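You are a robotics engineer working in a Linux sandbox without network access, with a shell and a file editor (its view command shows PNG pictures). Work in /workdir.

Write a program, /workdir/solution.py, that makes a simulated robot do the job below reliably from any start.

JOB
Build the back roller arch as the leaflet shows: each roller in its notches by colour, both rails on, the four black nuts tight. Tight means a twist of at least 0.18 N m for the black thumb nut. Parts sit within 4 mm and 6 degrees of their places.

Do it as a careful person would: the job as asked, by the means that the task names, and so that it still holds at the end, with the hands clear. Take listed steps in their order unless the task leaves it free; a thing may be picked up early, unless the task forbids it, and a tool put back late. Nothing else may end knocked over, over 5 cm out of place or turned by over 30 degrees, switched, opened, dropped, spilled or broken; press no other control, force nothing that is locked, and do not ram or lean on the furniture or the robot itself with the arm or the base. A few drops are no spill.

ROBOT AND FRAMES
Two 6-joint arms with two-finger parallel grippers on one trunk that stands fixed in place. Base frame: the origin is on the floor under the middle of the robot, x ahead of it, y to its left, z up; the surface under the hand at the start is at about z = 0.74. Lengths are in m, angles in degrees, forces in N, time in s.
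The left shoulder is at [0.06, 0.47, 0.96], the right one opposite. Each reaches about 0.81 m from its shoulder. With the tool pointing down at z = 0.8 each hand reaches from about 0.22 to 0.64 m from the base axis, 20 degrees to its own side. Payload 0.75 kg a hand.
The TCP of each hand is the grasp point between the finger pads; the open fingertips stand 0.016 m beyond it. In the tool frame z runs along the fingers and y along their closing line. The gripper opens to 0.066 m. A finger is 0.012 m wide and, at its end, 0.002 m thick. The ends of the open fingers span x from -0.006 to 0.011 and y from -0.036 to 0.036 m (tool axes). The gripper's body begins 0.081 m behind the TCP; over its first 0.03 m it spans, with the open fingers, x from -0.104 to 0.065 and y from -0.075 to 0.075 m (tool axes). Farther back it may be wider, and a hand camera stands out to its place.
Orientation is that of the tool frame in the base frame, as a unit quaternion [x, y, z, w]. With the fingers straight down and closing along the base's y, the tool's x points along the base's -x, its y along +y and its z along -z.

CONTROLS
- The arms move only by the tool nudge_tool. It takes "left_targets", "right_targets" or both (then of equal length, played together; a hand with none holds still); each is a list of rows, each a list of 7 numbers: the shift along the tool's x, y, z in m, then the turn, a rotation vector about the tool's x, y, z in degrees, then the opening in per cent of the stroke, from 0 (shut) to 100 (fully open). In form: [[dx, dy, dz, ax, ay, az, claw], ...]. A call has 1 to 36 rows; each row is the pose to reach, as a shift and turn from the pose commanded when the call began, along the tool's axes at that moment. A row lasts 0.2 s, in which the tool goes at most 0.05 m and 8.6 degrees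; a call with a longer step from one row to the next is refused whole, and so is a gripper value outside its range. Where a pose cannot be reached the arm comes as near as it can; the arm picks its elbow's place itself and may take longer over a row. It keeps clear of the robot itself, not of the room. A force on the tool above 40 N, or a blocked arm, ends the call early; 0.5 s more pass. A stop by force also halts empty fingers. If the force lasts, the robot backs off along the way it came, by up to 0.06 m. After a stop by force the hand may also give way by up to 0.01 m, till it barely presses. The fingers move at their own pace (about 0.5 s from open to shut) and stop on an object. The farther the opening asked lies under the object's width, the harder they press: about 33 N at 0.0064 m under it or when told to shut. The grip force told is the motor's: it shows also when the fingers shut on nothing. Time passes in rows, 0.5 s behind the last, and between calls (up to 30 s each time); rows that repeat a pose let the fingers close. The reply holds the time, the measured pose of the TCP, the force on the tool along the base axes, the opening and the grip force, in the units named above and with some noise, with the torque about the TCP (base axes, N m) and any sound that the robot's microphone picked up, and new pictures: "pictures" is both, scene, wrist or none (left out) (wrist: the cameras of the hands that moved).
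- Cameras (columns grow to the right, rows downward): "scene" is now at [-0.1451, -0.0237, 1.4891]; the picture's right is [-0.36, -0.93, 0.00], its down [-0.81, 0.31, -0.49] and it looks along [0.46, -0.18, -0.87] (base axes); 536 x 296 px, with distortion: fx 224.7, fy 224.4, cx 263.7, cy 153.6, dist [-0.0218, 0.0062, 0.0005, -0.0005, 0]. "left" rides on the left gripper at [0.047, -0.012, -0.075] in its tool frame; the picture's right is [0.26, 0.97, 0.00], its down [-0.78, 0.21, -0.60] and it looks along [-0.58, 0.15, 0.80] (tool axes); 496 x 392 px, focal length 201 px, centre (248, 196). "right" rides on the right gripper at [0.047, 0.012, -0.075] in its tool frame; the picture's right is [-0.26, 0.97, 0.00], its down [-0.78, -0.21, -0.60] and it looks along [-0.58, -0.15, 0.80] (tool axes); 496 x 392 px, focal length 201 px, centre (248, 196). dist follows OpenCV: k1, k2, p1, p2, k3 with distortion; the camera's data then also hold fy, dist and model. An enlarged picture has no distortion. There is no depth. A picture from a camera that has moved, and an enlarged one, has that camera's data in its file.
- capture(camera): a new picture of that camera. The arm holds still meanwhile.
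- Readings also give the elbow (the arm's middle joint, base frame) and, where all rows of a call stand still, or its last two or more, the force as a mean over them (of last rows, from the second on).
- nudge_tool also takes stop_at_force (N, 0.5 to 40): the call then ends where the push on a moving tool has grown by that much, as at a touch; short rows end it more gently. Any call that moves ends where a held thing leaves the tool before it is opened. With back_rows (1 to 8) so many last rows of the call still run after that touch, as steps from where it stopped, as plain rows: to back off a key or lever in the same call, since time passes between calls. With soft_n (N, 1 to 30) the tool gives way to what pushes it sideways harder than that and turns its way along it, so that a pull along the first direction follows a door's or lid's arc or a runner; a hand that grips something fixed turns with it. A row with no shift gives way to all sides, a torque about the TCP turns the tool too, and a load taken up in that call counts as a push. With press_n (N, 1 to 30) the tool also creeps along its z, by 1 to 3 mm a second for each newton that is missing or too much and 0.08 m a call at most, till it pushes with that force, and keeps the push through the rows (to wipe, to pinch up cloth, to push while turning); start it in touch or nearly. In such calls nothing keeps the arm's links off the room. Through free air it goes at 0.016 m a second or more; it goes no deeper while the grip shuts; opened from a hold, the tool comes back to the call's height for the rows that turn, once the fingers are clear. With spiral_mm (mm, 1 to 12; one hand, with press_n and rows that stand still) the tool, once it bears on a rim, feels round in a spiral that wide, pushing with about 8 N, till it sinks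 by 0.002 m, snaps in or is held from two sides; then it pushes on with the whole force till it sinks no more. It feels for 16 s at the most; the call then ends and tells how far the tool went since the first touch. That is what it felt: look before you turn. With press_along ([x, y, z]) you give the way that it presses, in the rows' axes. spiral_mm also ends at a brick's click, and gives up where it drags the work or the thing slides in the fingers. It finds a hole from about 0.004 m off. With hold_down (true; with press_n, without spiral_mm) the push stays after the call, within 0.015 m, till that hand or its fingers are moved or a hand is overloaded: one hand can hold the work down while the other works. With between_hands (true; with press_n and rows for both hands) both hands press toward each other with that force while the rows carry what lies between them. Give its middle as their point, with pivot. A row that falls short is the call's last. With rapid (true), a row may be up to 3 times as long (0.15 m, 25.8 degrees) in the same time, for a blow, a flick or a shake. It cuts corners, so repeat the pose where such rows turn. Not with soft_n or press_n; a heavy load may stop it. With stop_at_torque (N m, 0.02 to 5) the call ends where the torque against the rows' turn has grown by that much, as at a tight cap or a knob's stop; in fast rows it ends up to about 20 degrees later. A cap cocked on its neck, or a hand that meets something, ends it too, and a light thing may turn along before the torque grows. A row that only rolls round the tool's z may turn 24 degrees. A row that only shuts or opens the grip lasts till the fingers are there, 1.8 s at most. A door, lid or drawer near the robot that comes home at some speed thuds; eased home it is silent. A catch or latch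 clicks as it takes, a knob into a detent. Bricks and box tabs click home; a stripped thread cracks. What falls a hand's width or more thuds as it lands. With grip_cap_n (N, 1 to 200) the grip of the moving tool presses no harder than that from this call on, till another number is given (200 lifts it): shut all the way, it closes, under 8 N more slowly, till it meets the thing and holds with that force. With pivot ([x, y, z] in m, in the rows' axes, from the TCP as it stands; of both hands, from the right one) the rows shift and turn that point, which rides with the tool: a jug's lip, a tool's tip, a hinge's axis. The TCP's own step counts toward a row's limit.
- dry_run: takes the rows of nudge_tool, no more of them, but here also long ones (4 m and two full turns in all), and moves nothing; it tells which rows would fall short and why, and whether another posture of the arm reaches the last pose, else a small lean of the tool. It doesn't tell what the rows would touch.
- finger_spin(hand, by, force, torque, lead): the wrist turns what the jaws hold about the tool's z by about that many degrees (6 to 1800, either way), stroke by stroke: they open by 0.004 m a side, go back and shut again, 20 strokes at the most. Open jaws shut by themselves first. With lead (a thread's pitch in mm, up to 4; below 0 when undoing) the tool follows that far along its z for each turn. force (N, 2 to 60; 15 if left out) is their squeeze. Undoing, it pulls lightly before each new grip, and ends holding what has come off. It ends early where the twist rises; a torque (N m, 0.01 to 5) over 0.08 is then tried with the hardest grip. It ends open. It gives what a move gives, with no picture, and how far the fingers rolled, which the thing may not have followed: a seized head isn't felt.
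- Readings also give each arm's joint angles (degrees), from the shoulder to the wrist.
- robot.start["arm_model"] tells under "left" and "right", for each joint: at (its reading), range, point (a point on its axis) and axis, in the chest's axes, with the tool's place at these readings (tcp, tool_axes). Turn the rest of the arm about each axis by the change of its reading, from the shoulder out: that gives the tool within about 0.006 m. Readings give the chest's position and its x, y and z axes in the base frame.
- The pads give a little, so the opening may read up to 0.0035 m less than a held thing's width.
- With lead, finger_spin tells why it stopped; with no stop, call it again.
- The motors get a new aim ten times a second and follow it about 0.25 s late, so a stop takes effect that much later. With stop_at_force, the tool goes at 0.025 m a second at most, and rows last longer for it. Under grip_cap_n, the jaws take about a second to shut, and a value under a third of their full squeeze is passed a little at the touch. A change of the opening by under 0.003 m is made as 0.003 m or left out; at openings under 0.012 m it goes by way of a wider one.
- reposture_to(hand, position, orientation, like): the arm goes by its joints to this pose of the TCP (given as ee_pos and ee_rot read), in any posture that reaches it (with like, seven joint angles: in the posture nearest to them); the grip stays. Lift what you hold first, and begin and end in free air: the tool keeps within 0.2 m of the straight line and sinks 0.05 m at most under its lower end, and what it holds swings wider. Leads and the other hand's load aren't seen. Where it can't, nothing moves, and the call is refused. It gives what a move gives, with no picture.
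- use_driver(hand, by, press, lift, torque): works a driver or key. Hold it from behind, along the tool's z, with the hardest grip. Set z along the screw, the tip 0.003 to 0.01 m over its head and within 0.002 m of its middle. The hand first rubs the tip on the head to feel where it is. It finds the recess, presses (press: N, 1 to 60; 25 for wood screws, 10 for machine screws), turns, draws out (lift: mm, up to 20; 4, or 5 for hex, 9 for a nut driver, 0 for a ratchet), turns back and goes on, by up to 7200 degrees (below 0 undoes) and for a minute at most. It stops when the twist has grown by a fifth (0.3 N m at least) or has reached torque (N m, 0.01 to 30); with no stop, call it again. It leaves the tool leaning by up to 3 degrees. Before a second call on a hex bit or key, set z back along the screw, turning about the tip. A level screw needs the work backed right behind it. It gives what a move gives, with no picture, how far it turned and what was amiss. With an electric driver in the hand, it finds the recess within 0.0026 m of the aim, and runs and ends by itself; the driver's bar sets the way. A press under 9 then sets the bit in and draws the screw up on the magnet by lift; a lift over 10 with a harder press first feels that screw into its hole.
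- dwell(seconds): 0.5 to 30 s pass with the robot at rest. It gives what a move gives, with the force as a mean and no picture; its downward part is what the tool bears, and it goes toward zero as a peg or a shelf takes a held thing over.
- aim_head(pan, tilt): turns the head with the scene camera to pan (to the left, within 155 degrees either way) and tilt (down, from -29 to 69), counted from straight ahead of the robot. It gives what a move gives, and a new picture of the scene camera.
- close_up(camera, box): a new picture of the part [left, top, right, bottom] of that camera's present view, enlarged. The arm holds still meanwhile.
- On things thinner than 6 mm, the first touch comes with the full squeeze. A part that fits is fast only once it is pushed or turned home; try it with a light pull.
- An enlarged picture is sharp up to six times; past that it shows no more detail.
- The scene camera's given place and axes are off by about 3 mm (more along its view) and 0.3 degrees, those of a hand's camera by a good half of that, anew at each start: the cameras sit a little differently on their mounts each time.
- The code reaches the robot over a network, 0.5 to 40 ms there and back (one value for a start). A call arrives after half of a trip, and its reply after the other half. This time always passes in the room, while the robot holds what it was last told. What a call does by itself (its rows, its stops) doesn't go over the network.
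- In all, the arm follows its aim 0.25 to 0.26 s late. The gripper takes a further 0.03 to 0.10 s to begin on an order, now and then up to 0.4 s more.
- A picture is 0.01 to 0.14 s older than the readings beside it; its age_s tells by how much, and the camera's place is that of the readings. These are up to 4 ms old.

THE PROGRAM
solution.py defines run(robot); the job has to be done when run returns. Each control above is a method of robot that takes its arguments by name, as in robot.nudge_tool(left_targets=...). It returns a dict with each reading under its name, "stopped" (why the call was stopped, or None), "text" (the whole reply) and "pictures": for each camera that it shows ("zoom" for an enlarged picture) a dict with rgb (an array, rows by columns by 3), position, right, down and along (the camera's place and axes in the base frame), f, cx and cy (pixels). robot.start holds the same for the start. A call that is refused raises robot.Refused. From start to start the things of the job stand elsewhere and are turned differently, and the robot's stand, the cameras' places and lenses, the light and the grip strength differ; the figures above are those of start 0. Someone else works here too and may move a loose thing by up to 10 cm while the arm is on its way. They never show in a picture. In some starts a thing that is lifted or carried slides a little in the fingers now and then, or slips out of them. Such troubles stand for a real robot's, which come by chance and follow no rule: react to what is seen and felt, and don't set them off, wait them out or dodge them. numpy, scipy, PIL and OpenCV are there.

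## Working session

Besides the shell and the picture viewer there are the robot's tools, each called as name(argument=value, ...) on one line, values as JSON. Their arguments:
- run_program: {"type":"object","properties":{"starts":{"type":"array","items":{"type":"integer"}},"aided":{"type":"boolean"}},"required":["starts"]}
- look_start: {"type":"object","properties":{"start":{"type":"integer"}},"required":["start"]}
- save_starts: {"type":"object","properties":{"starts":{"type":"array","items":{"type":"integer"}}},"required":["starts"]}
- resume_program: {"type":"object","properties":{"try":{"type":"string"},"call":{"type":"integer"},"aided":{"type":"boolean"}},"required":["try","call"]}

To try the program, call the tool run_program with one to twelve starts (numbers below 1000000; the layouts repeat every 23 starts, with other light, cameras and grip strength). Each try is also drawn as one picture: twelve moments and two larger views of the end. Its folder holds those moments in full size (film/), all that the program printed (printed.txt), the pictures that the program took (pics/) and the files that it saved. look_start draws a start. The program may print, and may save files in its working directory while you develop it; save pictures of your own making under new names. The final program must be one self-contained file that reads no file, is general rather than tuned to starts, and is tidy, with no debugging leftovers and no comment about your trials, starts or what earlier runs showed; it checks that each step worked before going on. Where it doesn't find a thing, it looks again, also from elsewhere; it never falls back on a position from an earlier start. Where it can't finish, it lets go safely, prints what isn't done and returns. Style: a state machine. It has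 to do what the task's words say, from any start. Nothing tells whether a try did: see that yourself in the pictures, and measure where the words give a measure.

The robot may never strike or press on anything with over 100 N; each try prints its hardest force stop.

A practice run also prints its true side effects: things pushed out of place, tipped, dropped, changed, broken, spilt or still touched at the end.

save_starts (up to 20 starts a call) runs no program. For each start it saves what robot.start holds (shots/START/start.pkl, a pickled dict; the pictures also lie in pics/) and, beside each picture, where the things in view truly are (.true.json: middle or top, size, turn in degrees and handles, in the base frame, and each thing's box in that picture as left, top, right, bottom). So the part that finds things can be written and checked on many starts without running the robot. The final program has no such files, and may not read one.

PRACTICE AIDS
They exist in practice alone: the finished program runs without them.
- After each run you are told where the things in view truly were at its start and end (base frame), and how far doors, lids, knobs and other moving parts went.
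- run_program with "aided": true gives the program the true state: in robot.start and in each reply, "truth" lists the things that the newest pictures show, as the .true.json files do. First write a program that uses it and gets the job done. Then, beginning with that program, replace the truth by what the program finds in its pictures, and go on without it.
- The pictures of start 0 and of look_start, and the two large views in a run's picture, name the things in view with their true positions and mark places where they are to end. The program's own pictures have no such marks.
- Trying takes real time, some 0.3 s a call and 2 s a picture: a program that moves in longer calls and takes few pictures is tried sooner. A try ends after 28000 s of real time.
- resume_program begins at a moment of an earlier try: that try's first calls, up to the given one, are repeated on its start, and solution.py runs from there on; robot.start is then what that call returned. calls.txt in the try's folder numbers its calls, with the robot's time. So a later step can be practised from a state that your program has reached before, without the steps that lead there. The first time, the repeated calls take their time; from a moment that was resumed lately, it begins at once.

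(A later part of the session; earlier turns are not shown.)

```bash
cd /workdir/dev; cat p5_arm.py p6_bench.py
```

```text
# ---------------------------------------------------------------- arms

OPEN = 0.066
PINCH = pose((0.003, 0, 0.011), (0, 0.8 * DEG, 0))  # amid the pads near their tips, in line with the wrist
CLEAR_Z = TABLE_Z + 0.135
PLAY = 0.05
STIFFNESS = np.array([1.0, 1.0, 1.0, 0.4, 0.4, 0.3]) / DEG
IN_PLANE = np.array([False, True, True, False, True, False])  # the joints that move the tool in the arm's own plane


def friction(side, q):
    """How far each aim must lead its joint to bear the weight, and how much more to move it either way."""
    lever = levers(side, q)
    load = np.array([0, lever[1] @ (0.55, 1.8, 0.35), lever[2] @ (0, 0.7, 0.7), 2.5 * lever[3, 2], lever[4, 2], 0])
    return -load * DEG, np.array([0.14, 0.19 + 0.54 * abs(load[1]), 0.38, 0.12, 0.15, 0.11]) * DEG


def eased(steps):
    """Shares of a way, with shorter steps at both ends."""
    count = int(np.ceil(steps)) + (2 if steps > 2 else 0) or 1
    sizes = np.minimum(np.minimum(np.arange(1, count + 1), np.arange(count, 0, -1)), 3)
    return np.cumsum(sizes) / sizes.sum()


def tool_pose(position, heading, pitch=0.0, roll=0.0):
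    """Pinches a point from above with the camera toward the heading; pitch and roll swing the tips ahead and left."""
    return pose(position, rot((0, 0, heading)) @ rot((roll, 0, 0)) @ rot((0, -pitch, 0)) @ DOWN) @ inv(PINCH)


class Arm:
    """One arm. Its pose is the true one, as far as the cameras have shown how it differs from the readings."""

    def __init__(self, bench, side):
        self.bench, self.belief, self.side = bench, bench.belief, side
        start, belief = bench.robot.start, bench.belief
        self.base = Body(belief, spread(1.5, 0.1), pose(shoulder(side)))
        self.mean = np.zeros(15)  # six joint offsets, six shares of play, three flexes under weight
        self.slot = belief.add(self, np.diag(np.r_[0.8, 0.8, 1, 3, 2, 3, [PLAY] * 6, [0.7] * 3] * DEG) ** 2)
        self.q = read_joints(side, start)
        self.read(start)
        mount = inv(forward(side, self.q)) @ camera_pose(start["pictures"][side])
        self.camera = Body(belief, spread(2, 0.25), mount, self)
        self.aim, self.aim_known = forward(side, self.q), False
        self.claw = OPEN

    # where it is

    def read(self, reply):
        q = read_joints(self.side, reply)
        kept = np.exp(-np.abs(q - self.q).sum() / (25 * DEG))
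        self.mean[6:12] *= kept
        play = slice(self.slot.start + 6, self.slot.start + 12)
        self.belief.fade(play, kept, np.eye(6) * (PLAY * DEG) ** 2 * (1 - kept ** 2))
        self.q, self.gap, self.torque = q, reply[self.side + "_finger_gap"], np.array(reply[self.side + "_torque"])

    def error_slopes(self, q):
        return np.hstack([np.eye(6), np.eye(6), np.diag(levers(self.side, q)[:, 2])[:, [1, 2, 4]]])

    def misplacement(self):
        return self.base.pose @ pose(-shoulder(self.side))

    def pose_at(self, q):
        return self.misplacement() @ forward(self.side, q + self.error_slopes(q) @ self.mean)

    @property
    def pose(self):
        return self.pose_at(self.q)

    def state(self):
        by_error = self.error_slopes(self.q)
        _, axes, places = chain(self.side, self.q + by_error @ self.mean)
        slopes = self.base.state()[1]
        slopes[:, self.slot] = np.vstack([np.cross(places, axes).T, axes.T]) @ by_error
        return self.pose, slopes

    def correct(self, step):
        self.mean += step

    def joints_for(self, tool):
        """The readings at which the tool truly has this pose, or None if it can't be reached."""
        true = inverse(self.side, inv(self.misplacement()) @ tool)
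        if true is None:
            return None
        q = true - self.error_slopes(true) @ self.mean
        q = true - self.error_slopes(q) @ self.mean
        return q if (q > JOINT_LOW).all() and (q < JOINT_HIGH).all() else None

    def strain(self, *tools):
        """How near the worst of these poses is to the end of the arm's reach: 0 if well within, inf if beyond."""
        joints = [self.joints_for(tool) for tool in tools]
        if any(q is None for q in joints):
            return np.inf
        room = np.minimum(joints - JOINT_LOW, JOINT_HIGH - joints).min(0) / DEG
        return np.square(np.maximum(0, 1 - room / (5, 5, 24, 12, 12, 12))).sum()

    def bearing(self, point):
        """The heading from the shoulder to a point."""
        x, y, _ = point - shoulder(self.side)
        return np.arctan2(y, x)

    def reach(self, tool):
        q = self.joints_for(tool)
        if q is None:
            raise Trouble("a pose is out of reach")
        return q

    # how it is driven

    def aim_for(self, q, way=0, press=0.0):
        """The aim that brings the joints to q, moving them the given ways, and presses down with the given force."""
        sag, band = friction(self.side, q)
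        load = sum(part.shape.WEIGHT for part in self.bench.parts if part.parent is self)
        lead = levers(self.side, q)[:, 2] * (press - load) / STIFFNESS
        return forward(self.side, q + sag + band * way + lead)

    def fix_aim(self):
        """Commands the present pose outright, since rows count from a command that isn't told."""
        aim = self.aim_for(self.q)
        try:
            self.bench.call("reposture_to", hand=self.side, position=aim[:3, 3].tolist(),
                            orientation=Rotation.from_matrix(aim[:3, :3]).as_quat().tolist(),
                            like=np.insert(self.q / DEG, 2, 0).tolist())
            self.aim, self.aim_known = aim, True
        except self.bench.robot.Refused as refusal:
            say('REFUSED', refusal)

    def send(self, aims, **options):
        """Plays these aims, putting in more rows where a step is too long."""
        if not self.aim_known:
            self.fix_aim()
        filled = [self.aim]
        for aim in aims:
            last = filled[-1]
            step = twist(inv(last) @ aim)
            count = int(max(np.linalg.norm(step[:3]) / 0.045, np.linalg.norm(step[3:]) / (8.3 * DEG))) + 1
            filled += [blend(last, aim, (k + 1) / count) for k in range(count)]
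        for first in range(1, len(filled), 36):
            back, self.aim = inv(self.aim), filled[first:first + 36][-1]
            rows = [[*np.round(twist(back @ aim) / [1, 1, 1, DEG, DEG, DEG], 7).tolist(), 100 * self.claw / OPEN]
                    for aim in filled[first:first + 36]]
            reply = self.bench.call("nudge_tool", pictures="none", **{self.side + "_targets": rows}, **options)
            self.aim_known &= "out of reach" not in reply["text"]
            if reply["stopped"]:
                self.aim, self.aim_known = forward(self.side, self.q), False
                raise Stopped(reply["stopped"])

    def follow(self, path, press=0.0, **options):
        """Takes the joints along a path, lets them come to rest and eases off."""
        ways = np.clip(np.diff([self.q] + list(path), axis=0) * len(path) / (0.04 * DEG), -1, 1)
        aims = [self.aim_for(q, way) for q, way in zip(path, ways)]
        self.send(aims + [self.aim_for(path[-1], way, press) for way in (ways[-1], ways[-1], 0)], **options)

    def straight(self, start, end, step):
        """Joint readings along a straight way of the tool."""
        way = twist(inv(start) @ end)
        length = max(np.linalg.norm(way[:3]), 0.25 * np.linalg.norm(way[3:]))
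        return [self.reach(blend(start, end, share)) for share in eased(length / step)]

    def swing(self, start, end, step=0.035):
        """A straight way in the joints, in which the tool goes about one step a row."""
        turn = np.abs(end - start)
        length = max(apart(forward(self.side, end), forward(self.side, start)), 0.55 * turn[:3].max(), 0.2 * turn.sum())
        return [start + (end - start) * share for share in eased(length / step)]

    def go(self, target, step=0.01, **how):
        self.follow(self.straight(self.pose, target, step), **how)

    def above(self, tool):
        """The pose over this one that is clear of everything on the table, drawn in if the arm is too short."""
        high = raised(tool, max(0, CLEAR_Z - tool[2, 3]))
        inward = unit((shoulder(self.side) - high[:3, 3]) * (1, 1, 0))
        for drawn_in in np.arange(0, 0.08, 0.005):
            if self.strain(shifted(high, drawn_in * inward)) < 0.6:
                return shifted(high, drawn_in * inward)
        return high

    def travel(self, target, step=0.035):
        """Goes up, across and down to the target."""
        out, over = self.above(self.pose), self.above(target)
        path = self.straight(self.pose, out, 0.02) if apart(self.pose, out) > 0.002 else [self.q]
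        path += self.swing(path[-1], self.reach(over), step)
        self.follow(path + (self.straight(over, target, 0.02) if apart(over, target) > 0.002 else []))

    def settle(self, target, within, tries=4):
        """Corrects till the tool is within so many m of the target sideways (three times that in height)."""
        goal = self.reach(target)
        tool, axes, places = chain(self.side, goal)
        slopes = np.cross(axes, (tool @ PINCH)[:3, 3] - places) * (1, 1, 0.33)
        for _ in range(tries):
            miss = goal - self.q
            if np.linalg.norm(miss @ slopes) < within:
                break
            off = [np.linalg.norm(miss * group @ slopes) > 0.5 * within for group in (IN_PLANE, ~IN_PLANE)]
            ways = np.sign(miss) * np.where(IN_PLANE, *off)
            self.send([self.aim_for(np.where(ways, goal, self.q), k * ways) for k in (-1, -1, 1, 1, 1, 0)])
        else:
            self.aim_known = np.linalg.norm((goal - self.q) @ slopes) < 3 * MM

    def set_claw(self, opening, rows=2, **options):
        self.claw = float(np.clip(opening, 0, OPEN))
        if not self.aim_known:
            self.fix_aim()
        self.send([self.aim] * rows, **options)


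# ---------------------------------------------------------------- the bench: parts, seats and cameras

SURE, GONE = 0.5, 0.45
ON_TABLE = {FRAME: spread((4, 4, 0.3), (0.15, 0.1, 2)), RAIL: spread((4, 4, 0.4), (1, 0.1, 2)),
            ROLLER: spread((4, 4, 2.5), (2, 0.3, 6)), NUT: spread((4, 4, 0.3), (0.5, 0.5, 1))}
STILL = spread((0.2, 0.2, 0), (0, 0, 0.05))
NUDGED = {FRAME: spread((4, 4, 0), (0, 0, 1.5)), RAIL: spread((6, 6, 0), (0, 0, 2)),
          ROLLER: spread((5, 5, 2), (2, 0, 6)), NUT: spread((6, 6, 0), 0)}
IN_SEAT = {RAIL: spread((0.5, 0.5, 0.2), (0.4, 0.05, 0.15)), ROLLER: spread((0.6, 1.2, 0.7), (0.3, 0.1, 0.5)),
           NUT: spread((0.2, 0.2, 0.4), 0.3)}
LEAFLET = ("black", "teal", "beige")  # the pairs of rollers, from the top of the arch outward


class Part(Body):
    def __init__(self, belief, name, shape, colour):
        super().__init__(belief, ON_TABLE[shape])
        self.name, self.shape, self.colour = name, shape, colour
        self.found, self.taken_from, self.failures = False, None, 0

    @property
    def loose(self):
        return self.found and self.parent is None


class Seat:
    """A place in the frame for one part. The frame's x points to the robot's left and its y toward the robot."""

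    def __init__(self, name, shape, colour, u, v, z):
        self.name, self.shape, self.colour, self.place = name, shape, colour, pose(np.array([u, v, z]) * MM)
        self.part, self.tried, self.done = None, False, False


def stages():
    """The seats, grouped in the leaflet's order."""
    rollers = [[Seat(f"{side} {colour} roller", ROLLER, colour, k * u, 0, floor + ROLLER.AXLE)
                for side, k in SIDES.items()] for colour, (u, floor) in zip(LEAFLET, FRAME.NOTCHES)]
    walls = {"far": -FRAME.STUD[1], "near": FRAME.STUD[1]}
    rails = [Seat(f"{wall} rail", RAIL, "brown", 0, v, FRAME.FLAT) for wall, v in walls.items()]
    nuts = [Seat(f"{wall} {side} nut", NUT, "black", k * FRAME.STUD[0], v, FRAME.FLAT + RAIL.THICK)
            for wall, v in walls.items() for side, k in SIDES.items()]
    return rollers + [rails, nuts]


class Bench:
    """Keeps track of the arms and the parts."""

    def __init__(self, robot):
        self.robot, self.belief = robot, Belief()
        self.arms = {side: Arm(self, side) for side in SIDES}
        self.head = Body(self.belief, spread(0.01, 0.001))
        self.scene_camera = Body(self.belief, spread((3, 3, 5), 0.3), parent=self.head)
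        self.frame = Part(self.belief, "frame", FRAME, "wood")
        self.rollers = [Part(self.belief, colour + " roller", ROLLER, colour) for colour in 2 * LEAFLET[::-1]]
        self.rails = [Part(self.belief, "rail", RAIL, "brown") for _ in range(2)]
        self.nuts = [Part(self.belief, "nut", NUT, "black") for _ in range(4)]
        self.parts = [self.frame] + self.rollers + self.rails + self.nuts
        self.stages = stages()
        self.seats = sum(self.stages, [])

    def call(self, control, **arguments):
        reply = getattr(self.robot, control)(**arguments)
        if "left_ee_pos" in reply:
            for arm in self.arms.values():
                arm.read(reply)
        return reply

    def other(self, arm):
        return self.arms["left" if arm.side == "right" else "right"]

    def spares(self, seat):
        """The loose parts that suit a seat."""
        return [part for part in self.parts if part.loose and (part.shape, part.colour) == (seat.shape, seat.colour)]

    def obstacles(self, *ignored):
        return np.vstack([apply(part.pose, part.shape.corners) for part in self.parts
                          if part.found and part not in ignored])

    # pictures

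    def aim_head(self, pan, tilt=47.0):
        self.overview = self.call("aim_head", pan=float(pan), tilt=float(tilt))["pictures"]["scene"]
        self.head.mean = camera_pose(self.overview)

    def close_up(self, name, camera, picture, point, zoom):
        """An enlarged picture round a point, given a whole picture of that camera."""
        seen = apply(inv(camera.pose), point)
        size = np.array(picture["rgb"].shape[1::-1])
        half = size / 2 / zoom
        middle = np.clip(seen[:2] / seen[2] * picture["f"] + (picture["cx"], picture["cy"]), half, size - half)
        return self.call("close_up", camera=name, box=np.r_[middle - half, middle + half].tolist())["pictures"]["zoom"]

    def scene_view(self, point, zoom):
        return View(self.close_up("scene", self.scene_camera, self.overview, point, zoom), self.scene_camera)

    def hand_view(self, arm, point=None, zoom=3):
        """A view from a hand: whole, or enlarged round a point."""
        if point is None:
            picture = self.call("capture", camera=arm.side)["pictures"][arm.side]
        else:
            picture = self.close_up(arm.side, arm.camera, self.robot.start["pictures"][arm.side], point, zoom)
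        return View(picture, arm.camera, Hand(arm.gap))

    # fitting

    def fit(self, view, part):
        others = [(other.shape, other.pose) for other in self.parts if other.found and other is not part]
        others += [(Hand(arm.gap, whole=True), arm.pose) for arm in self.arms.values() if arm.camera is not view.camera]
        return Fit(view, part.shape, part.colour, *self.belief.expect(view.camera, part),
                   [(shape, inv(place) @ part.pose) for shape, place in others])

    def observe(self, view, part):
        """Learns a part's pose from a view if it fits there. Gives the fit."""
        fit = self.fit(view, part)
        if fit.quality > SURE:
            self.belief.learn(view.camera, part, fit.pose, fit.cov)
        return fit

    def track(self, views, part, *shifts):
        """Follows a part, with all that is seated in it, taking a larger shift only if it fits clearly better.

        Gives how well it fits, or nan if it is out of sight.
        """
        group = [part] + [other for other in self.parts if other.parent is part and other.found]
        sights = list(itertools.product(views, group))
        before, tried = self.belief.snapshot(), []
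        for rank, shift in enumerate(shifts):
            self.belief.restore(before)
            part.loosen(shift)
            fits = [self.observe(*sight) for sight in sights]
            counts = [min(fit.count, 120) for fit in fits]
            if sum(counts) > 25:
                quality = np.average([fit.quality for fit in fits], weights=counts)
                tried.append((quality - 0.04 * rank, quality, self.belief.snapshot()))
                sights = [sights[k] for k in np.argsort(counts)[::-1] if counts[k]]
        _, quality, after = max(tried, key=lambda trial: trial[0], default=(0, np.nan, before))
        self.belief.restore(after if quality > SURE else before)
        return quality

    def look(self, *arms):
        """Takes views from these hands and follows the frame in them."""
        views = [self.hand_view(arm) for arm in arms]
        self.follow_frame(views)
        return views

    def follow_frame(self, views):
        for seat in self.seats:
            if seat.done:
                seat.part.put(self.frame.pose @ seat.place, IN_SEAT[seat.shape], self.frame)
        return self.track(views, self.frame, STILL, NUDGED[FRAME])

    # finding

    def search(self, view):
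        """Looks through a view for the parts whose places aren't known."""
        for kind in dict.fromkeys((part.shape, part.colour) for part in self.parts if not part.found):
            missing = [part for part in self.parts if (part.shape, part.colour) == kind and not part.found]
            for seat in self.seats:
                if missing and (seat.shape, seat.colour) == kind and self.find_seated(view, seat, missing[0]):
                    missing.pop(0)
            finds = []
            for place in hunt(view, *kind, 4 + 3 * len(missing)) if missing else []:
                missing[0].put(place, ON_TABLE[kind[0]])
                fit = self.fit(view, missing[0])
                if fit.quality > 0.56 and fit.count > 40:
                    finds.append((fit.quality, view.camera.pose @ fit.pose))
            for _, place in sorted(finds, key=lambda find: -find[0]):
                if missing and self.vacant(kind[0], place):
                    missing[0].put(place, ON_TABLE[kind[0]])
                    missing[0].found = self.observe(view, missing[0]).quality > SURE
                    missing = [part for part in missing if not part.found]

    def find_seated(self, view, seat, part):
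        """Whether a part that was lost at a seat is in it after all."""
        if seat.part or not seat.tried or not self.frame.found:
            return False
        doubt = spread((0, 0, 3), 0) if seat.shape is NUT else 0
        part.put(self.frame.pose @ seat.place, IN_SEAT[seat.shape] + doubt, self.frame)
        fit = self.fit(view, part)
        if fit.quality > 0.6 and fit.count > 40:
            self.observe(view, part)
            seat.part, seat.done, part.found = part, seat.shape is not NUT, True
        return part.found

    def vacant(self, shape, place):
        """Whether a part could be there without running through a known one."""
        spots = apply(place, shape.spots)
        return not any(part.shape.holds(apply(inv(part.pose), spots)).mean() > 0.15 for part in self.parts if part.found)

    def review(self, view):
        """Confirms the loose parts in a view, forgets those that are gone and looks for the missing ones."""
        if self.frame.found and self.follow_frame([view]) < GONE:
            self.frame.found = False
        for part in self.parts[1:]:
            if part.loose and self.track([view], part, STILL, NUDGED[part.shape]) < GONE:
                part.found = False
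        self.search(view)

    def park(self, arm):
        home = tool_pose((0.24, 0.44 * SIDES[arm.side], 1.05), -0.2 * SIDES[arm.side])
        if apart(arm.pose, home) > 0.05:
            arm.travel(home)

    def look_from_head(self):
        for arm in self.arms.values():
            self.park(arm)
        self.aim_head(0)
        self.review(self.scene_view((0.52, -0.03, TABLE_Z), 2.2))
        middle = self.frame.pose[1, 3] if self.frame.found else 0
        for side in SIDES.values():
            self.review(self.scene_view((0.52, middle + 0.16 * side, TABLE_Z), 3.3))

    def look_from_above(self, x, y):
        """Looks down at a spot on the table with the nearer hand."""
        arm = self.arms["left" if y > 0 else "right"]
        self.park(self.other(arm))
        spot = np.array([x, y, TABLE_Z + 0.17])
        poses = [tool_pose(spot, arm.bearing(spot), pitch * DEG) for pitch in (25, 35, 45)]
        arm.claw = OPEN
        arm.travel(min(poses, key=arm.strain))
        self.review(self.hand_view(arm))
```

```bash
cd /workdir/dev; cat p7_skills.py p8_job.py; cat devlog.py
```

```text
# ---------------------------------------------------------------- handling

PITCHES = np.arange(0, 41, 5) * DEG


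def cheapest(options, what):
    """The rest of the option whose first item, its cost, is the least."""
    best = min(options, key=lambda option: option[0], default=[np.inf])
    if not np.isfinite(best[0]):
        raise Trouble(f"no way to reach the {what}")
    return best[1:]


def effort(arm, *tools):
    """What it costs an arm to work at these poses."""
    return 4 * arm.strain(*tools, *(raised(tool, 0.06) for tool in tools))


def crowding(tool, hand, points):
    """A cost for the points that would be in the way of the hand."""
    points = apply(inv(tool), points)
    return 0.3 * min(hand.holds(points).sum(), 15) + 5 * GRIPPER_BODY.holds(points).any()


def aligned(tool, held, place, axis):
    """The pose next to this one at which the held part has its origin and one axis as the place has them."""
    has, wanted = (tool @ held.mean)[:3, axis], place[:3, axis]
    tool = pose(turn=np.cross(has, wanted) * np.sign(has @ wanted)) @ tool
    return shifted(tool, place[:3, 3] - (tool @ held.mean)[:3, 3])


class Skill:
    """What the steps share: picking a part up, following it in the fingers and letting it go."""
    WIDTH = OPENING = RELEASE = GRIP_POINT = None

    def __init__(self, bench):
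        self.bench, self.frame = bench, bench.frame
        self.arm = self.part = self.seat = None

    @property
    def place(self):
        return self.frame.pose @ self.seat.place

    def sight(self):
        """Makes sure that the part still lies where the hand is heading."""
        views = self.bench.look(self.arm)
        if not self.bench.track(views, self.part, STILL, NUDGED[self.part.shape]) > SURE:
            self.part.found = False
            raise Trouble(f"the {self.part.name} is not where it was")

    def pick(self, grip):
        """Takes the part with the tool pose that grip gives for the part's pose."""
        arm, part = self.arm, self.part
        self.bench.park(self.bench.other(arm))
        arm.claw = self.OPENING
        arm.travel(raised(grip(part.pose), 0.07))
        self.sight()
        arm.go(raised(grip(part.pose), 0.035))
        self.sight()
        arm.settle(raised(grip(part.pose), 0.035), 1 * MM)
        arm.go(grip(part.pose))
        self.sight()
        arm.settle(grip(part.pose), 1.5 * MM, 3)
        arm.set_claw(0, 4)
        self.check_grip()
        part.taken_from, pads = part.pose, arm.pose @ PINCH
        between = inv(pads) @ part.pose
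        between[1, 3] -= apply(between, self.GRIP_POINT)[1]
        part.put(pads @ between, spread((2, 0.25, 2), (1.5, 3, 1.5), inv(between)), arm)

    def check_grip(self):
        if abs(self.arm.gap - self.WIDTH) > 0.003 + 0.005 * (self.part.shape is ROLLER):
            self.lose("is not between the fingers")

    def lose(self, how):
        self.part.put(self.part.pose, ON_TABLE[self.part.shape])
        self.part.found = False
        raise Trouble(f"the {self.part.name} {how}")

    def follow_held(self, views):
        """Follows the part as it may have slid between the pads."""
        self.check_grip()
        pads = inv(self.part.mean) @ PINCH
        slides = [spread((s, 0.05 * s, s), (0.3 * s, s, 0.3 * s), pads) for s in (0.2, 2.5, 8)]
        return self.bench.track(views, self.part, *slides)

    def lift(self, height):
        self.arm.go(raised(self.arm.pose, height))
        self.watch()

    def watch(self):
        self.follow_held(self.bench.look(self.arm))

    def let_go(self):
        self.arm.go(self.arm.pose)
        self.arm.set_claw(self.RELEASE, 3)
        self.frame.loosen(spread((0.6, 0.6, 0), (0, 0, 0.2)))

    def leave_seated(self):
        self.part.put(self.place, IN_SEAT[self.part.shape], self.frame)
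        self.seat.part, self.seat.done = self.part, True


class FrameShift(Skill):
    """Slides the empty frame by its near wall to where both arms reach its studs well."""
    WIDTH, OPENING, RELEASE = 0.0157, 0.034, 0.024

    def best_place(self):
        bench, now = self.bench, self.frame.pose
        rest = np.array(list(itertools.product((-32, 0, 32), (-62, 62), [0]))) * MM
        things = [(apply(part.pose, rest if part.shape is ROLLER else part.shape.spots),
                   0.010 if part.shape is ROLLER else 0.026) for part in bench.parts[1:] if part.found]
        points = np.concatenate([some[:, 0] + 1j * some[:, 1] for some, _ in things])
        margins = np.concatenate([np.full(len(some), margin) for some, margin in things])
        steps = np.array(list(itertools.product(np.arange(-0.14, 0.001, 0.004), np.arange(-0.06, 0.061, 0.006),
                                                np.arange(-22, 23, 2) * DEG)))

        def placed(share):
            moved = steps * share + (now[0, 3], now[1, 3], yaw_of(now))
            return moved[:, :1] + 1j * moved[:, 1:2], np.exp(1j * moved[:, 2:])

        def clearance(middle, way):
            local = (points - middle) / way
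            return np.hypot(np.maximum(np.abs(local.real) - FRAME.LENGTH * MM, 0),
                            np.maximum(np.abs(local.imag) - FRAME.OUTER * MM, 0))

        least = np.minimum(margins, clearance(*placed(0))[0] - 1e-6)
        free = np.all([(clearance(*placed(share)) >= least).all(1) for share in (0.25, 0.5, 0.75, 1)], axis=0)
        middle, way = placed(1)
        far_studs = middle + way * (np.array([1, -1]) * FRAME.STUD[0] - 1j * FRAME.STUD[1]) * MM
        reaches = np.abs(far_studs - [complex(*shoulder(side)[:2]) for side in SIDES])
        moves = np.linalg.norm(steps * (1, 1, 0.18), axis=1)
        costs = np.maximum(reaches, 0.57).max(1) + 0.3 * reaches.mean(1) + 0.1 * moves + 0.1 * np.abs(way.real[:, 0])
        best = np.argmin(np.where(free, costs, np.inf))
        if costs[best] < costs[np.argmin(moves)] - 0.008:
            return flat(middle[best, 0].real, middle[best, 0].imag, np.angle(way[best, 0]))
        return None

    def work(self):
        goal, self.part = self.best_place(), self.frame
        if goal is None:
            return
        options = []
        for arm, u, pitch in itertools.product(self.bench.arms.values(), (0, 48, 96), PITCHES):
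            point = np.array([u * SIDES[arm.side], FRAME.STUD[1], FRAME.FLAT + arc(u) - 8]) * MM
            grip = tool_pose(point, np.pi * (arm.side == "left"), pitch)
            options.append((effort(arm, self.frame.pose @ grip, goal @ grip) + 2 * pitch + u / 96, arm, point, grip))
        self.arm, self.GRIP_POINT, grip = cheapest(options, "frame")
        self.pick(lambda place: place @ grip)
        try:
            self.arm.go(goal @ inv(self.frame.mean), 0.008)
            self.follow_held([self.bench.hand_view(self.arm)])
            self.arm.go(goal @ inv(self.frame.mean), 0.004)
            self.let_go()
        finally:
            now = self.frame.pose
            self.frame.put(flat(now[0, 3], now[1, 3], yaw_of(now)), ON_TABLE[FRAME])
        self.arm.go(raised(self.arm.pose, 0.05))
        self.sight()


class RollerFit(Skill):
    """Carries a roller by one ball and lowers its axle into a pair of notches."""
    WIDTH, OPENING, RELEASE = 0.026, 0.040, 0.037
    GRIP_POINT = np.zeros(3)

    def ball_grip(self, place, end, pitch, roll=0.0):
        along = end * place[:3, 1]
        return backed(tool_pose(place[:3, 3], np.arctan2(along[1], along[0]), pitch, roll), -0.004)

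    def plan(self, seats):
        options, hand = [], Hand(self.OPENING)
        spares = {part: self.bench.obstacles(part) for part in self.bench.spares(seats[0])}
        for arm, pitch in itertools.product(self.bench.arms.values(), PITCHES[:-1]):
            takings, placings = [], []
            for part, end, roll in itertools.product(spares, (1, -1), np.arange(-20, 21, 10) * DEG):
                grip = self.ball_grip(part.pose, end, pitch, roll)
                cost = effort(arm, grip) + 3 * abs(roll) + 1.5 * (end * part.pose[0, 1] < 0) + part.failures
                if np.isfinite(cost):
                    takings.append((cost + crowding(grip, hand, spares[part]), part, (end, pitch, roll)))
            for seat, lean in itertools.product(seats, PITCHES[:7]):
                roll = -np.sign(seat.place[0, 3]) * lean
                grip = self.ball_grip(self.frame.pose @ seat.place, -1, pitch, roll)
                placings.append((effort(arm, grip) + 2 * abs(lean - 10 * DEG), seat, roll))
            for (taking, part, how), (placing, seat, roll) in itertools.product(takings, placings):
                cost = taking + placing + 2 * abs(pitch - 5 * DEG) + 2 * apart(part.pose, self.frame.pose @ seat.place)
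                options.append((cost, seat, arm, part, how, pitch, roll))
        self.seat, self.arm, self.part, self.taking, self.pitch, self.roll = cheapest(options, seats[0].name)

    def over_seat(self, height):
        tool = self.ball_grip(self.place, -1, self.pitch, self.roll)
        return raised(aligned(tool, self.part, self.place, 1), height)

    def axle_misses(self):
        """How far the axle is from its seat in each notch (frame axes)."""
        now = inv(self.place) @ self.part.pose
        ends = np.outer((1, -1), (0, FRAME.STUD[1] * MM, 0))
        return apply(now, ends * np.sign(now[1, 1])) - ends

    def lower(self):
        """Gives whether the axle went down into both notches."""
        for _ in range(3):
            self.arm.go(self.over_seat(0.019), 0.008)
            self.arm.settle(self.over_seat(0.019), 1 * MM, 4)
            self.watch()
            if np.abs(self.axle_misses()[:, :2]).max() < 1.8 * MM:
                break
        self.arm.go(self.over_seat(0.001), 0.005)
        self.watch()
        return np.abs(self.axle_misses()).max() < 0.006

    def work(self, seats):
        self.plan(seats)
        arm, part = self.arm, self.part
        self.pick(lambda place: self.ball_grip(place, *self.taking))
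        self.lift(0.06)
        arm.travel(self.over_seat(0.055))
        self.watch()
        if not any(self.lower() for _ in range(4)):
            raise Trouble(f"the {part.name} does not go into its notches")
        self.let_go()
        part.put(self.place, IN_SEAT[ROLLER])
        self.seat.tried = True
        arm.go(backed(arm.pose, 0.03), 0.008)
        arm.go(raised(arm.pose, 0.02))
        views = self.bench.look(arm)
        part.put(self.place, IN_SEAT[ROLLER], self.frame)
        if not self.bench.track(views, part, STILL, spread(7, (7, 0, 7))) > SURE:
            self.lose("is not in its notches")
        if np.abs(self.axle_misses()).max() > 0.0065:
            part.put(part.pose, ON_TABLE[ROLLER])
            raise Trouble(f"the {part.name} lies beside its notches")
        self.leave_seated()


class RailFit(Skill):
    """Holds a rail near one end and threads it on two studs, far end first, while the other hand watches."""
    WIDTH, OPENING, RELEASE = 0.015, 0.036, 0.022
    GRIP_POINT = np.array([146, 0, arc(146) + 5.5]) * MM
    STUD = (FRAME.STUD_TOP - FRAME.FLAT) * MM

    def lengthwise(self, seat, arm):
        """A seat's pose with its x toward the end that this arm holds."""
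        return self.frame.pose @ seat.place @ pose(turn=(0, 0, np.pi * (arm.side == "right")))

    def plan(self, seats):
        ends = [pose(), pose(turn=(0, 0, np.pi))]
        ways = {}
        for seat in seats:
            for part, arm, end, pitch in itertools.product(self.bench.spares(seat), self.bench.arms.values(), ends,
                                                           PITCHES[2:7]):
                grip = tool_pose(self.GRIP_POINT, np.pi, pitch)
                cost = effort(arm, part.pose @ end @ grip, self.lengthwise(seat, arm) @ grip) + 2 * abs(pitch - 20 * DEG)
                cost += (part.pose @ end @ grip)[0, 3]
                ways.setdefault((seat, part), []).append((cost, seat, arm, part, end, grip))
        best = {key: min(some, key=lambda way: way[0]) for key, some in ways.items()}

        def left_over(seat, part):
            return min((way[0] for key, way in best.items() if key[0] is not seat and key[1] is not part), default=0)

        options = [(way[0] + min(left_over(*key), 100) + 0.01 * seats.index(key[0]), *way[1:]) for key, way in best.items()]
        self.seat, self.arm, self.part, end, self.grip = cheapest(options, "rail")
        self.part.put(self.part.pose @ end, ON_TABLE[RAIL])

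    def over_seat(self, far, near):
        """The tool's pose with the rail's two holes so high above their seats."""
        slope = np.arcsin((far - near) / (2 * RAIL.HOLE * MM))
        return self.lengthwise(self.seat, self.arm) @ pose((0, 0, (far + near) / 2), (0, slope, 0)) @ inv(self.part.mean)

    def hole_misses(self):
        """How far the far and the near hole are from their seats."""
        holes = np.outer((-1, 1), (RAIL.HOLE * MM, 0, 0))
        return apply(inv(self.lengthwise(self.seat, self.arm)) @ self.part.pose, holes) - holes

    def far_stud(self):
        return apply(self.lengthwise(self.seat, self.arm), (-RAIL.HOLE * MM, 0, self.STUD))

    def bring_watcher(self):
        self.watcher, along = self.bench.other(self.arm), yaw_of(self.lengthwise(self.seat, self.arm))
        options = []
        for aside, pitch in itertools.product(np.arange(-60, 61, 15) * DEG, PITCHES[5:]):
            tool = backed(tool_pose(self.far_stud(), along + aside, pitch), 0.085)
            options.append((effort(self.watcher, tool) + abs(aside) + 2 * abs(pitch - 30 * DEG), tool))
        self.watcher.claw = OPEN
        self.watcher.travel(*cheapest(options, "far stud"))

    def watch_both(self, close=False):
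        views = [self.bench.hand_view(arm) for arm in (self.arm, self.watcher)]
        if close:
            views.append(self.bench.hand_view(self.watcher, self.far_stud()))
        self.bench.follow_frame(views)
        self.follow_held(views)

    def line_up(self, hole, far, near):
        """Hovers till that hole is over its stud."""
        for _ in range(5):
            self.arm.go(self.over_seat(far, near), 0.004)
            self.watch_both(close=hole == 0)
            if np.linalg.norm(self.hole_misses()[hole, :2]) < 1 * MM:
                break

    def press_on(self, hole, far, near):
        """Lowers the rail and gives whether that hole went over its stud."""
        self.arm.go(self.over_seat(far, near), 0.004)
        self.watch_both()
        miss = self.hole_misses()[hole]
        return miss[2] < self.STUD - 3 * MM and np.linalg.norm(miss[:2]) < 2.5 * MM

    def thread(self):
        """Gives whether both holes went over their studs."""
        self.arm.go(self.over_seat(0.029, 0.034), 0.005)
        self.watch_both()
        self.line_up(0, 0.024, 0.030)
        if not self.press_on(0, 0.012, 0.026):
            return False
        for _ in range(3):
            self.line_up(1, 0.009, 0.024)
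            if self.press_on(1, 0.006, 0.011):
                return self.press_on(0, 0.002, 0.003)
        return False

    def work(self, seats):
< truncated lines 323-370 >
... points)).any()

        ends = [list(itertools.takewhile(fine, way * np.arange(0, 111, 5) * DEG)) for way in (1, -1)]
        return (middle + ends[0][-1], ends[0][-1] - ends[1][-1]) if ends[0] else (middle, 0)

    def best_stroke(self, arm, place):
        """The pitch, first heading and span of the best stroke."""
        strokes = [(pitch, *self.headings(arm, place, pitch)) for pitch in PITCHES]
        return max(strokes, key=lambda stroke: min(stroke[2], 130 * DEG) - 2.5 * stroke[0] - 9 * (stroke[2] == 0))

    def plan(self, seat):
        self.seat, options, hand = seat, [], Hand(self.OPENING)
        for arm, pitch in itertools.product(self.bench.arms.values(), PITCHES):
            first, span = self.headings(arm, self.place, pitch)
            for part in self.bench.spares(seat) if span else []:
                points = self.bench.obstacles(part)
                for aside in np.arange(-90, 91, 15) * DEG:
                    heading = arm.bearing(part.pose[:3, 3]) + aside
                    grip = self.knob_grip(part.pose, heading, pitch)
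                    cost = effort(arm, grip) + 2 * pitch + 0.3 * abs(aside) + 1 / span + apart(part.pose, self.place)
                    if np.isfinite(cost):
                        options.append((cost + crowding(grip, hand, points), arm, part, heading, pitch, first, span))
        self.arm, self.part, self.heading, self.pitch, first, self.span = cheapest(options, seat.name)
        self.span = min(self.span, 120 * DEG)
        self.first = min(first, self.arm.bearing(self.place[:3, 3]) + self.span / 2)

    def over_stud(self, height):
        tool = self.knob_grip(self.place, self.first, self.pitch)
        return raised(aligned(tool, self.part, self.place, 2), self.STUD + height)

    def miss(self):
        return (inv(self.place) @ self.part.pose)[:3, 3]

    def lower(self):
        """Gives whether the nut went over the stud's end."""
        for _ in range(4):
            self.arm.go(self.over_stud(0.003), 0.004)
            self.arm.settle(self.over_stud(0.003), 0.5 * MM, 5)
            self.watch()
            if np.linalg.norm(self.miss()[:2]) < 0.9 * MM:
                break
        self.arm.go(self.over_stud(-0.006), 0.002)
        self.arm.go(self.arm.pose, press=3)
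        self.watch()
        return self.miss()[2] < self.STUD - 3 * MM and np.linalg.norm(self.miss()[:2]) < 2 * MM

    def start(self, seat):
        self.plan(seat)
        self.pick(lambda place: self.knob_grip(place, self.heading, self.pitch))
        self.lift(0.04)
        self.follow_held([self.bench.hand_view(self.arm, apply(self.part.pose, self.GRIP_POINT))])
        self.arm.travel(self.over_stud(0.03))
        self.watch()
        self.arm.go(self.over_stud(0.009))
        self.watch()
        if not any(self.lower() for _ in range(5)):
            raise Trouble("the nut does not go onto the stud")
        grip, height = self.over_stud(self.miss()[2] - self.STUD), self.miss()[2]
        self.part.put(raised(self.place, height), spread((0.2, 0.2, 1), 0.3), self.frame)
        seat.part, seat.tried = self.part, True
        self.stroke(grip, self.span)
        self.let_go()

    def stroke(self, grip, span):
        """Turns the nut clockwise from this grip. Gives whether the twist rose on the way."""
        rate = (4 if span < 121 * DEG else 7.3) * DEG
        path = [self.arm.reach(turned(grip, self.place[:3, 3], -span * share)) for share in eased(span / rate)]
        try:
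            self.arm.follow(path, press=1, stop_at_torque=0.15)
        except Stopped as stop:
            if "torque" not in str(stop):
                raise
            return True
        finally:
            done = abs(wrap(yaw_of(self.arm.pose @ inv(grip)) + span / 2) - span / 2)
            self.part.mean = raised(self.part.mean, -min(self.LEAD * done / (2 * np.pi), max(self.miss()[2], 0)))
        return False

    def regrip(self, heading, pitch):
        """Brings the open fingers round the nut to a new heading and shuts them. Gives the tool's pose."""
        arm = self.arm
        grip = self.knob_grip(self.part.pose, heading, pitch)
        if apart(arm.pose, grip) < 0.03:
            middle = arm.bearing(self.place[:3, 3])
            now = middle + wrap(yaw_of(arm.pose @ pose(turn=DOWN)) - middle)
            lean = np.arccos(np.clip(-(arm.pose @ PINCH)[2, 2], -1, 1))
            shares = eased(np.hypot(heading - now, 2 * (pitch - lean)) / (7.5 * DEG))
            arm.follow([arm.reach(self.knob_grip(self.part.pose, now + (heading - now) * share,
                                                 lean + (pitch - lean) * share)) for share in shares])
        else:
            self.bench.park(self.bench.other(arm))
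            arm.claw = self.RELEASE
            arm.travel(raised(grip, 0.03))
            self.bench.look(arm)
            arm.go(self.knob_grip(self.part.pose, heading, pitch))
        self.part.put(raised(self.place, self.miss()[2]), spread((0.2, 0.2, 0.5), 0.3), self.frame)
        self.bench.look(arm)
        grip = self.knob_grip(self.part.pose, heading, pitch)
        arm.settle(grip, 1 * MM, 4)
        arm.set_claw(0, 3)
        if abs(arm.gap - self.WIDTH) > 0.003:
            self.seat.part = None
            self.lose("is not on its stud")
        return grip

    def twist(self):
        """The clockwise twist that the hand puts on the nut, by the torques about the upright and the tool's axis."""
        return (self.arm.torque[2] - self.arm.torque @ self.arm.pose[:3, 2]) / 2

    def tighten(self, grip, span):
        """Turns on in small steps. Gives whether the twist came to that of a tight nut."""
        seen = []
        for turn in np.arange(5 * DEG, min(span, 70 * DEG), 3.5 * DEG):
            self.arm.go(turned(grip, self.place[:3, 3], -turn), 0.03, press=1)
            seen.append(self.twist())
            if len(seen) > 1 and np.mean(seen[-2:]) > self.TIGHT:
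                break
        say('tighten', np.round(np.array(seen) * 100).astype(int))
        return max(np.convolve(seen, (0.5, 0.5))) > 0.8 * self.TIGHT

    def screw(self, seat):
        self.seat, self.part = seat, seat.part
        strokes = [(self.best_stroke(arm, self.place), arm) for arm in self.bench.arms.values()]
        (pitch, first, span), self.arm = max(strokes, key=lambda way: way[0][2] - way[0][0])
        say('stroke', self.arm.side, pitch / DEG, first / DEG, span / DEG)
        if span == 0:
            raise Trouble(f"no way to turn the {seat.name}")
        middle, resists, tight = self.arm.bearing(self.place[:3, 3]), False, False
        for _ in range(int(10 * 2 * np.pi / min(span, 120 * DEG))):
            used = min(span, (220 if self.miss()[2] > 1.6 * MM else 120) * DEG)
            grip = self.regrip(np.clip(middle + used / 2, first - span + used, first), pitch)
            if resists and self.miss()[2] < 1.5 * MM:
                tight, resists = self.tighten(grip, used), False
            else:
                resists = self.stroke(grip, used)
                if resists: say('resists', self.miss() * 1000)
            self.let_go()
            if tight:
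                self.leave_seated()
                self.arm.go(raised(self.arm.pose, 0.03))
                return
        raise Trouble(f"the {seat.name} does not come tight")

    def work(self, seats):
        seat = next((seat for seat in seats if seat.part), seats[0])
        if not seat.part:
            self.start(seat)
        self.screw(seat)


# ---------------------------------------------------------------- the job

class Job:
    """A state machine: each state does its work and gives the next state."""
    SKILLS = {ROLLER: RollerFit, RAIL: RailFit, NUT: NutFit}
    PATIENCE = 14

    def __init__(self, robot):
        self.robot, self.bench = robot, Bench(robot)
        self.skill, self.troubles, self.frame_set = None, 0, False

    def run(self):
        state = self.survey
        while state:
            try:
                state = state()
            except (Trouble, self.robot.Refused) as trouble:
                print("Trouble:", trouble)
                self.troubles += 1
                state = self.recover if self.troubles < self.PATIENCE + 3 else self.report

    def open_seats(self):
        """The unfinished seats of the first unfinished stage."""
        return next(filter(None, ([seat for seat in stage if not seat.done] for stage in self.bench.stages)), [])

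    def lacking(self):
        """Whether something is still to be found for the next step."""
        seats = [seat for seat in self.open_seats() if not seat.part]
        return not self.bench.frame.found or bool(seats) and len(self.bench.spares(seats[0])) < len(seats)

    def survey(self):
        self.bench.look_from_head()
        if self.lacking():
            return self.search
        return self.assemble if self.frame_set else self.set_frame

    def search(self):
        middle = self.bench.frame.pose[1, 3] if self.bench.frame.found else 0
        for x, aside in ((0.45, 0.25), (0.6, 0.25), (0.5, 0.05), (0.45, -0.25), (0.6, -0.25), (0.5, -0.05)):
            self.bench.look_from_above(x, middle + aside)
            if not self.lacking():
                break
        return self.assemble if self.frame_set else self.set_frame

    def set_frame(self):
        self.skill = FrameShift(self.bench)
        self.skill.work()
        self.frame_set = True
        return self.assemble

    def assemble(self):
        seats = self.open_seats()
        self.skill = self.SKILLS[seats[0].shape](self.bench)
        self.skill.work(seats)
        if not self.open_seats():
            return self.finish
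        return self.survey if self.lacking() or self.open_seats()[0].shape is not seats[0].shape else self.assemble

    def recover(self):
        for arm in self.bench.arms.values():
            for part in self.bench.parts:
                if part.parent is arm:
                    part.put(part.pose, ON_TABLE[part.shape])
                    part.found = False
            if arm.claw == 0:
                arm.set_claw(arm.gap + 0.01)
        return self.survey if self.troubles < self.PATIENCE else self.finish

    def finish(self):
        for arm in self.bench.arms.values():
            self.bench.park(arm)
        return self.report

    def report(self):
        undone = [seat.name for seat in self.bench.seats if not seat.done]
        print("Not done: " + ", ".join(undone) if undone else "The arch is built.")


def run(robot):
    Job(robot).run()


# ---------------------------------------------------------------- DEV ONLY
import pickle, time, traceback
np.set_printoptions(precision=2, suppress=True, linewidth=200)
class Log:
    def __init__(s,robot):
        s.robot=robot; s.start=robot.start; s.Refused=robot.Refused; s.log=[('start',{},s.strip(robot.start))]; s.n=0; s.notes=[]; s.last=robot.start; s.t=0
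    def strip(s,r):
        r=dict(r); r['pictures']={c:{k:(v if k!='rgb' else cv2.imencode('.png',v)[1]) for k,v in p.items()} for c,p in (r.get('pictures') or {}).items()}; return r
    def __getattr__(s,name):
        def f(**kw):
            r=getattr(s.robot,name)(**kw);r['_pic']=s.n+1;[p.__setitem__('n',s.n+1) for p in (r.get('pictures') or {}).values()]; s.n+=1; s.last=r; s.t=r.get('t',s.t)
            if r.get('stopped'): dbg('   !! stopped',s.n,r['stopped'])
            s.log.append((name,kw,s.strip(r))); return r
        return f
    def save(s): pickle.dump(s.log,open('log.pkl','wb')); pickle.dump(s.notes,open('notes.pkl','wb'))
LOG=None
def say(*a): print(f'[{LOG.n} t{LOG.t:.0f}]',*[f'{x:.2f}' if isinstance(x,float) else x for x in a])
def truth(name,r=None): return [t for t in (r or LOG.last).get('truth',[]) if name in t['name']]
def mmdeg(T): return twist(T)/[MM,MM,MM,DEG,DEG,DEG]
_obs=Bench.observe
def _observe(self,view,part):
    before=inv(view.camera.pose)@part.pose
    fit=_obs(self,view,part)
    if fit.count:
        px,_,_,_,sh=fit.project(fit.pose)
        LOG.notes.append(('fit',view.n,part.name,fit.quality,fit.count,px[sh].astype(np.float32),mmdeg(inv(before)@fit.pose),np.sqrt(np.diag(fit.cov))/[MM,MM,MM,DEG,DEG,DEG],fit.pose,fit.points[sh].astype(np.float32),fit.tint))
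    return fit
Bench.observe=_observe
_vi=View.__init__
def _vinit(self,picture,*a):
    self.n=picture.get('n',0);_vi(self,picture,*a)
View.__init__=_vinit
_tr=Bench.track
def _track(self,views,part,*shifts):
    p0=part.pose;q=_tr(self,views,part,*shifts)
    LOG.notes.append(('track',views[-1].n,part.name,q,mmdeg(inv(p0)@part.pose),'held' if isinstance(part.parent,Arm) else 'seated' if part.parent else 'loose'))
    return q
Bench.track=_track
DBG=None
def dbg(*a):
    global DBG
    if DBG is None: DBG=open('dbg.txt','w')
    print(f'[{LOG.n} t{LOG.t:.0f}]',*[f'{x:.2f}' if isinstance(x,float) else str(x).replace('\n','') for x in a],file=DBG,flush=True)
say=dbg
def wrapm(cls,name,show):
    f=getattr(cls,name)
    def g(self,*a,**k):
        r=f(self,*a,**k);dbg(cls.__name__+'.'+name,*show(self,r,*a));return r
    setattr(cls,name,g)
_print=print
def print(*a,**k):
    if 'file' not in k and LOG: dbg('PRINT',*a);_print(f'[{LOG.n}]',*a,**k)
    else: _print(*a,**k)
lastq=lambda n=2:np.array([x[3] for x in LOG.notes if x[0]=='track'][-n:])
wrapm(Bench,'look_from_head',lambda s,r:['missing',[p.name for p in s.parts if not p.found]])
wrapm(Bench,'look_from_above',lambda s,r,*a:[a,'missing',[p.name for p in s.parts if not p.found]])
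wrapm(FrameShift,'best_place',lambda s,r:[mmdeg(s.frame.pose),None if r is None else mmdeg(r)])
wrapm(FrameShift,'work',lambda s,r:[mmdeg(s.frame.pose)])
wrapm(Skill,'sight',lambda s,r:[s.part.name,lastq()])
wrapm(Skill,'pick',lambda s,r,*a:[s.part.name,s.arm.side,s.arm.gap*1000,s.part.taken_from[:3,3]*1000])
wrapm(Skill,'follow_held',lambda s,r,*a:[lastq(),'in hand',apply(inv(PINCH)@s.part.mean,s.GRIP_POINT)*1000,'d',[x for x in LOG.notes if x[0]=='track'][-1][4].round(1),
   'miss',(s.axle_misses() if isinstance(s,RollerFit) else s.hole_misses() if isinstance(s,RailFit) else s.miss() if isinstance(s,NutFit) else np.zeros(1)).ravel().round(4)*1000])
wrapm(RollerFit,'plan',lambda s,r,*a:[s.seat.name,s.arm.side,s.pitch/DEG,s.roll/DEG,s.taking[2]/DEG])
wrapm(RailFit,'plan',lambda s,r,*a:[s.seat.name,s.arm.side,np.arccos(-s.grip[2,2])/DEG])
wrapm(NutFit,'plan',lambda s,r,*a:[s.seat.name,s.arm.side,s.pitch/DEG,s.first/DEG,s.span/DEG])
wrapm(NutFit,'regrip',lambda s,r,*a:[lastq(),s.miss()*1000,'off',mmdeg(inv(r)@s.arm.pose).round(1),s.arm.gap*1000,'frame',mmdeg(s.frame.pose)[[0,1,5]].round(1)])
_ls=Skill.leave_seated
def _leave(s):
    dbg('SEATED',s.seat.name,lastq(),mmdeg(inv(s.place)@s.part.pose).round(1));_ls(s)
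Skill.leave_seated=_leave
def main(robot): Job(robot).run();print('t',LOG.t,'cpu',round(time.process_time()))
def run(robot):
    global LOG
    LOG=robot=Log(robot)
    try: main(robot)
    except Exception: traceback.print_exc(file=__import__('sys').stdout)
    finally: robot.save()
```

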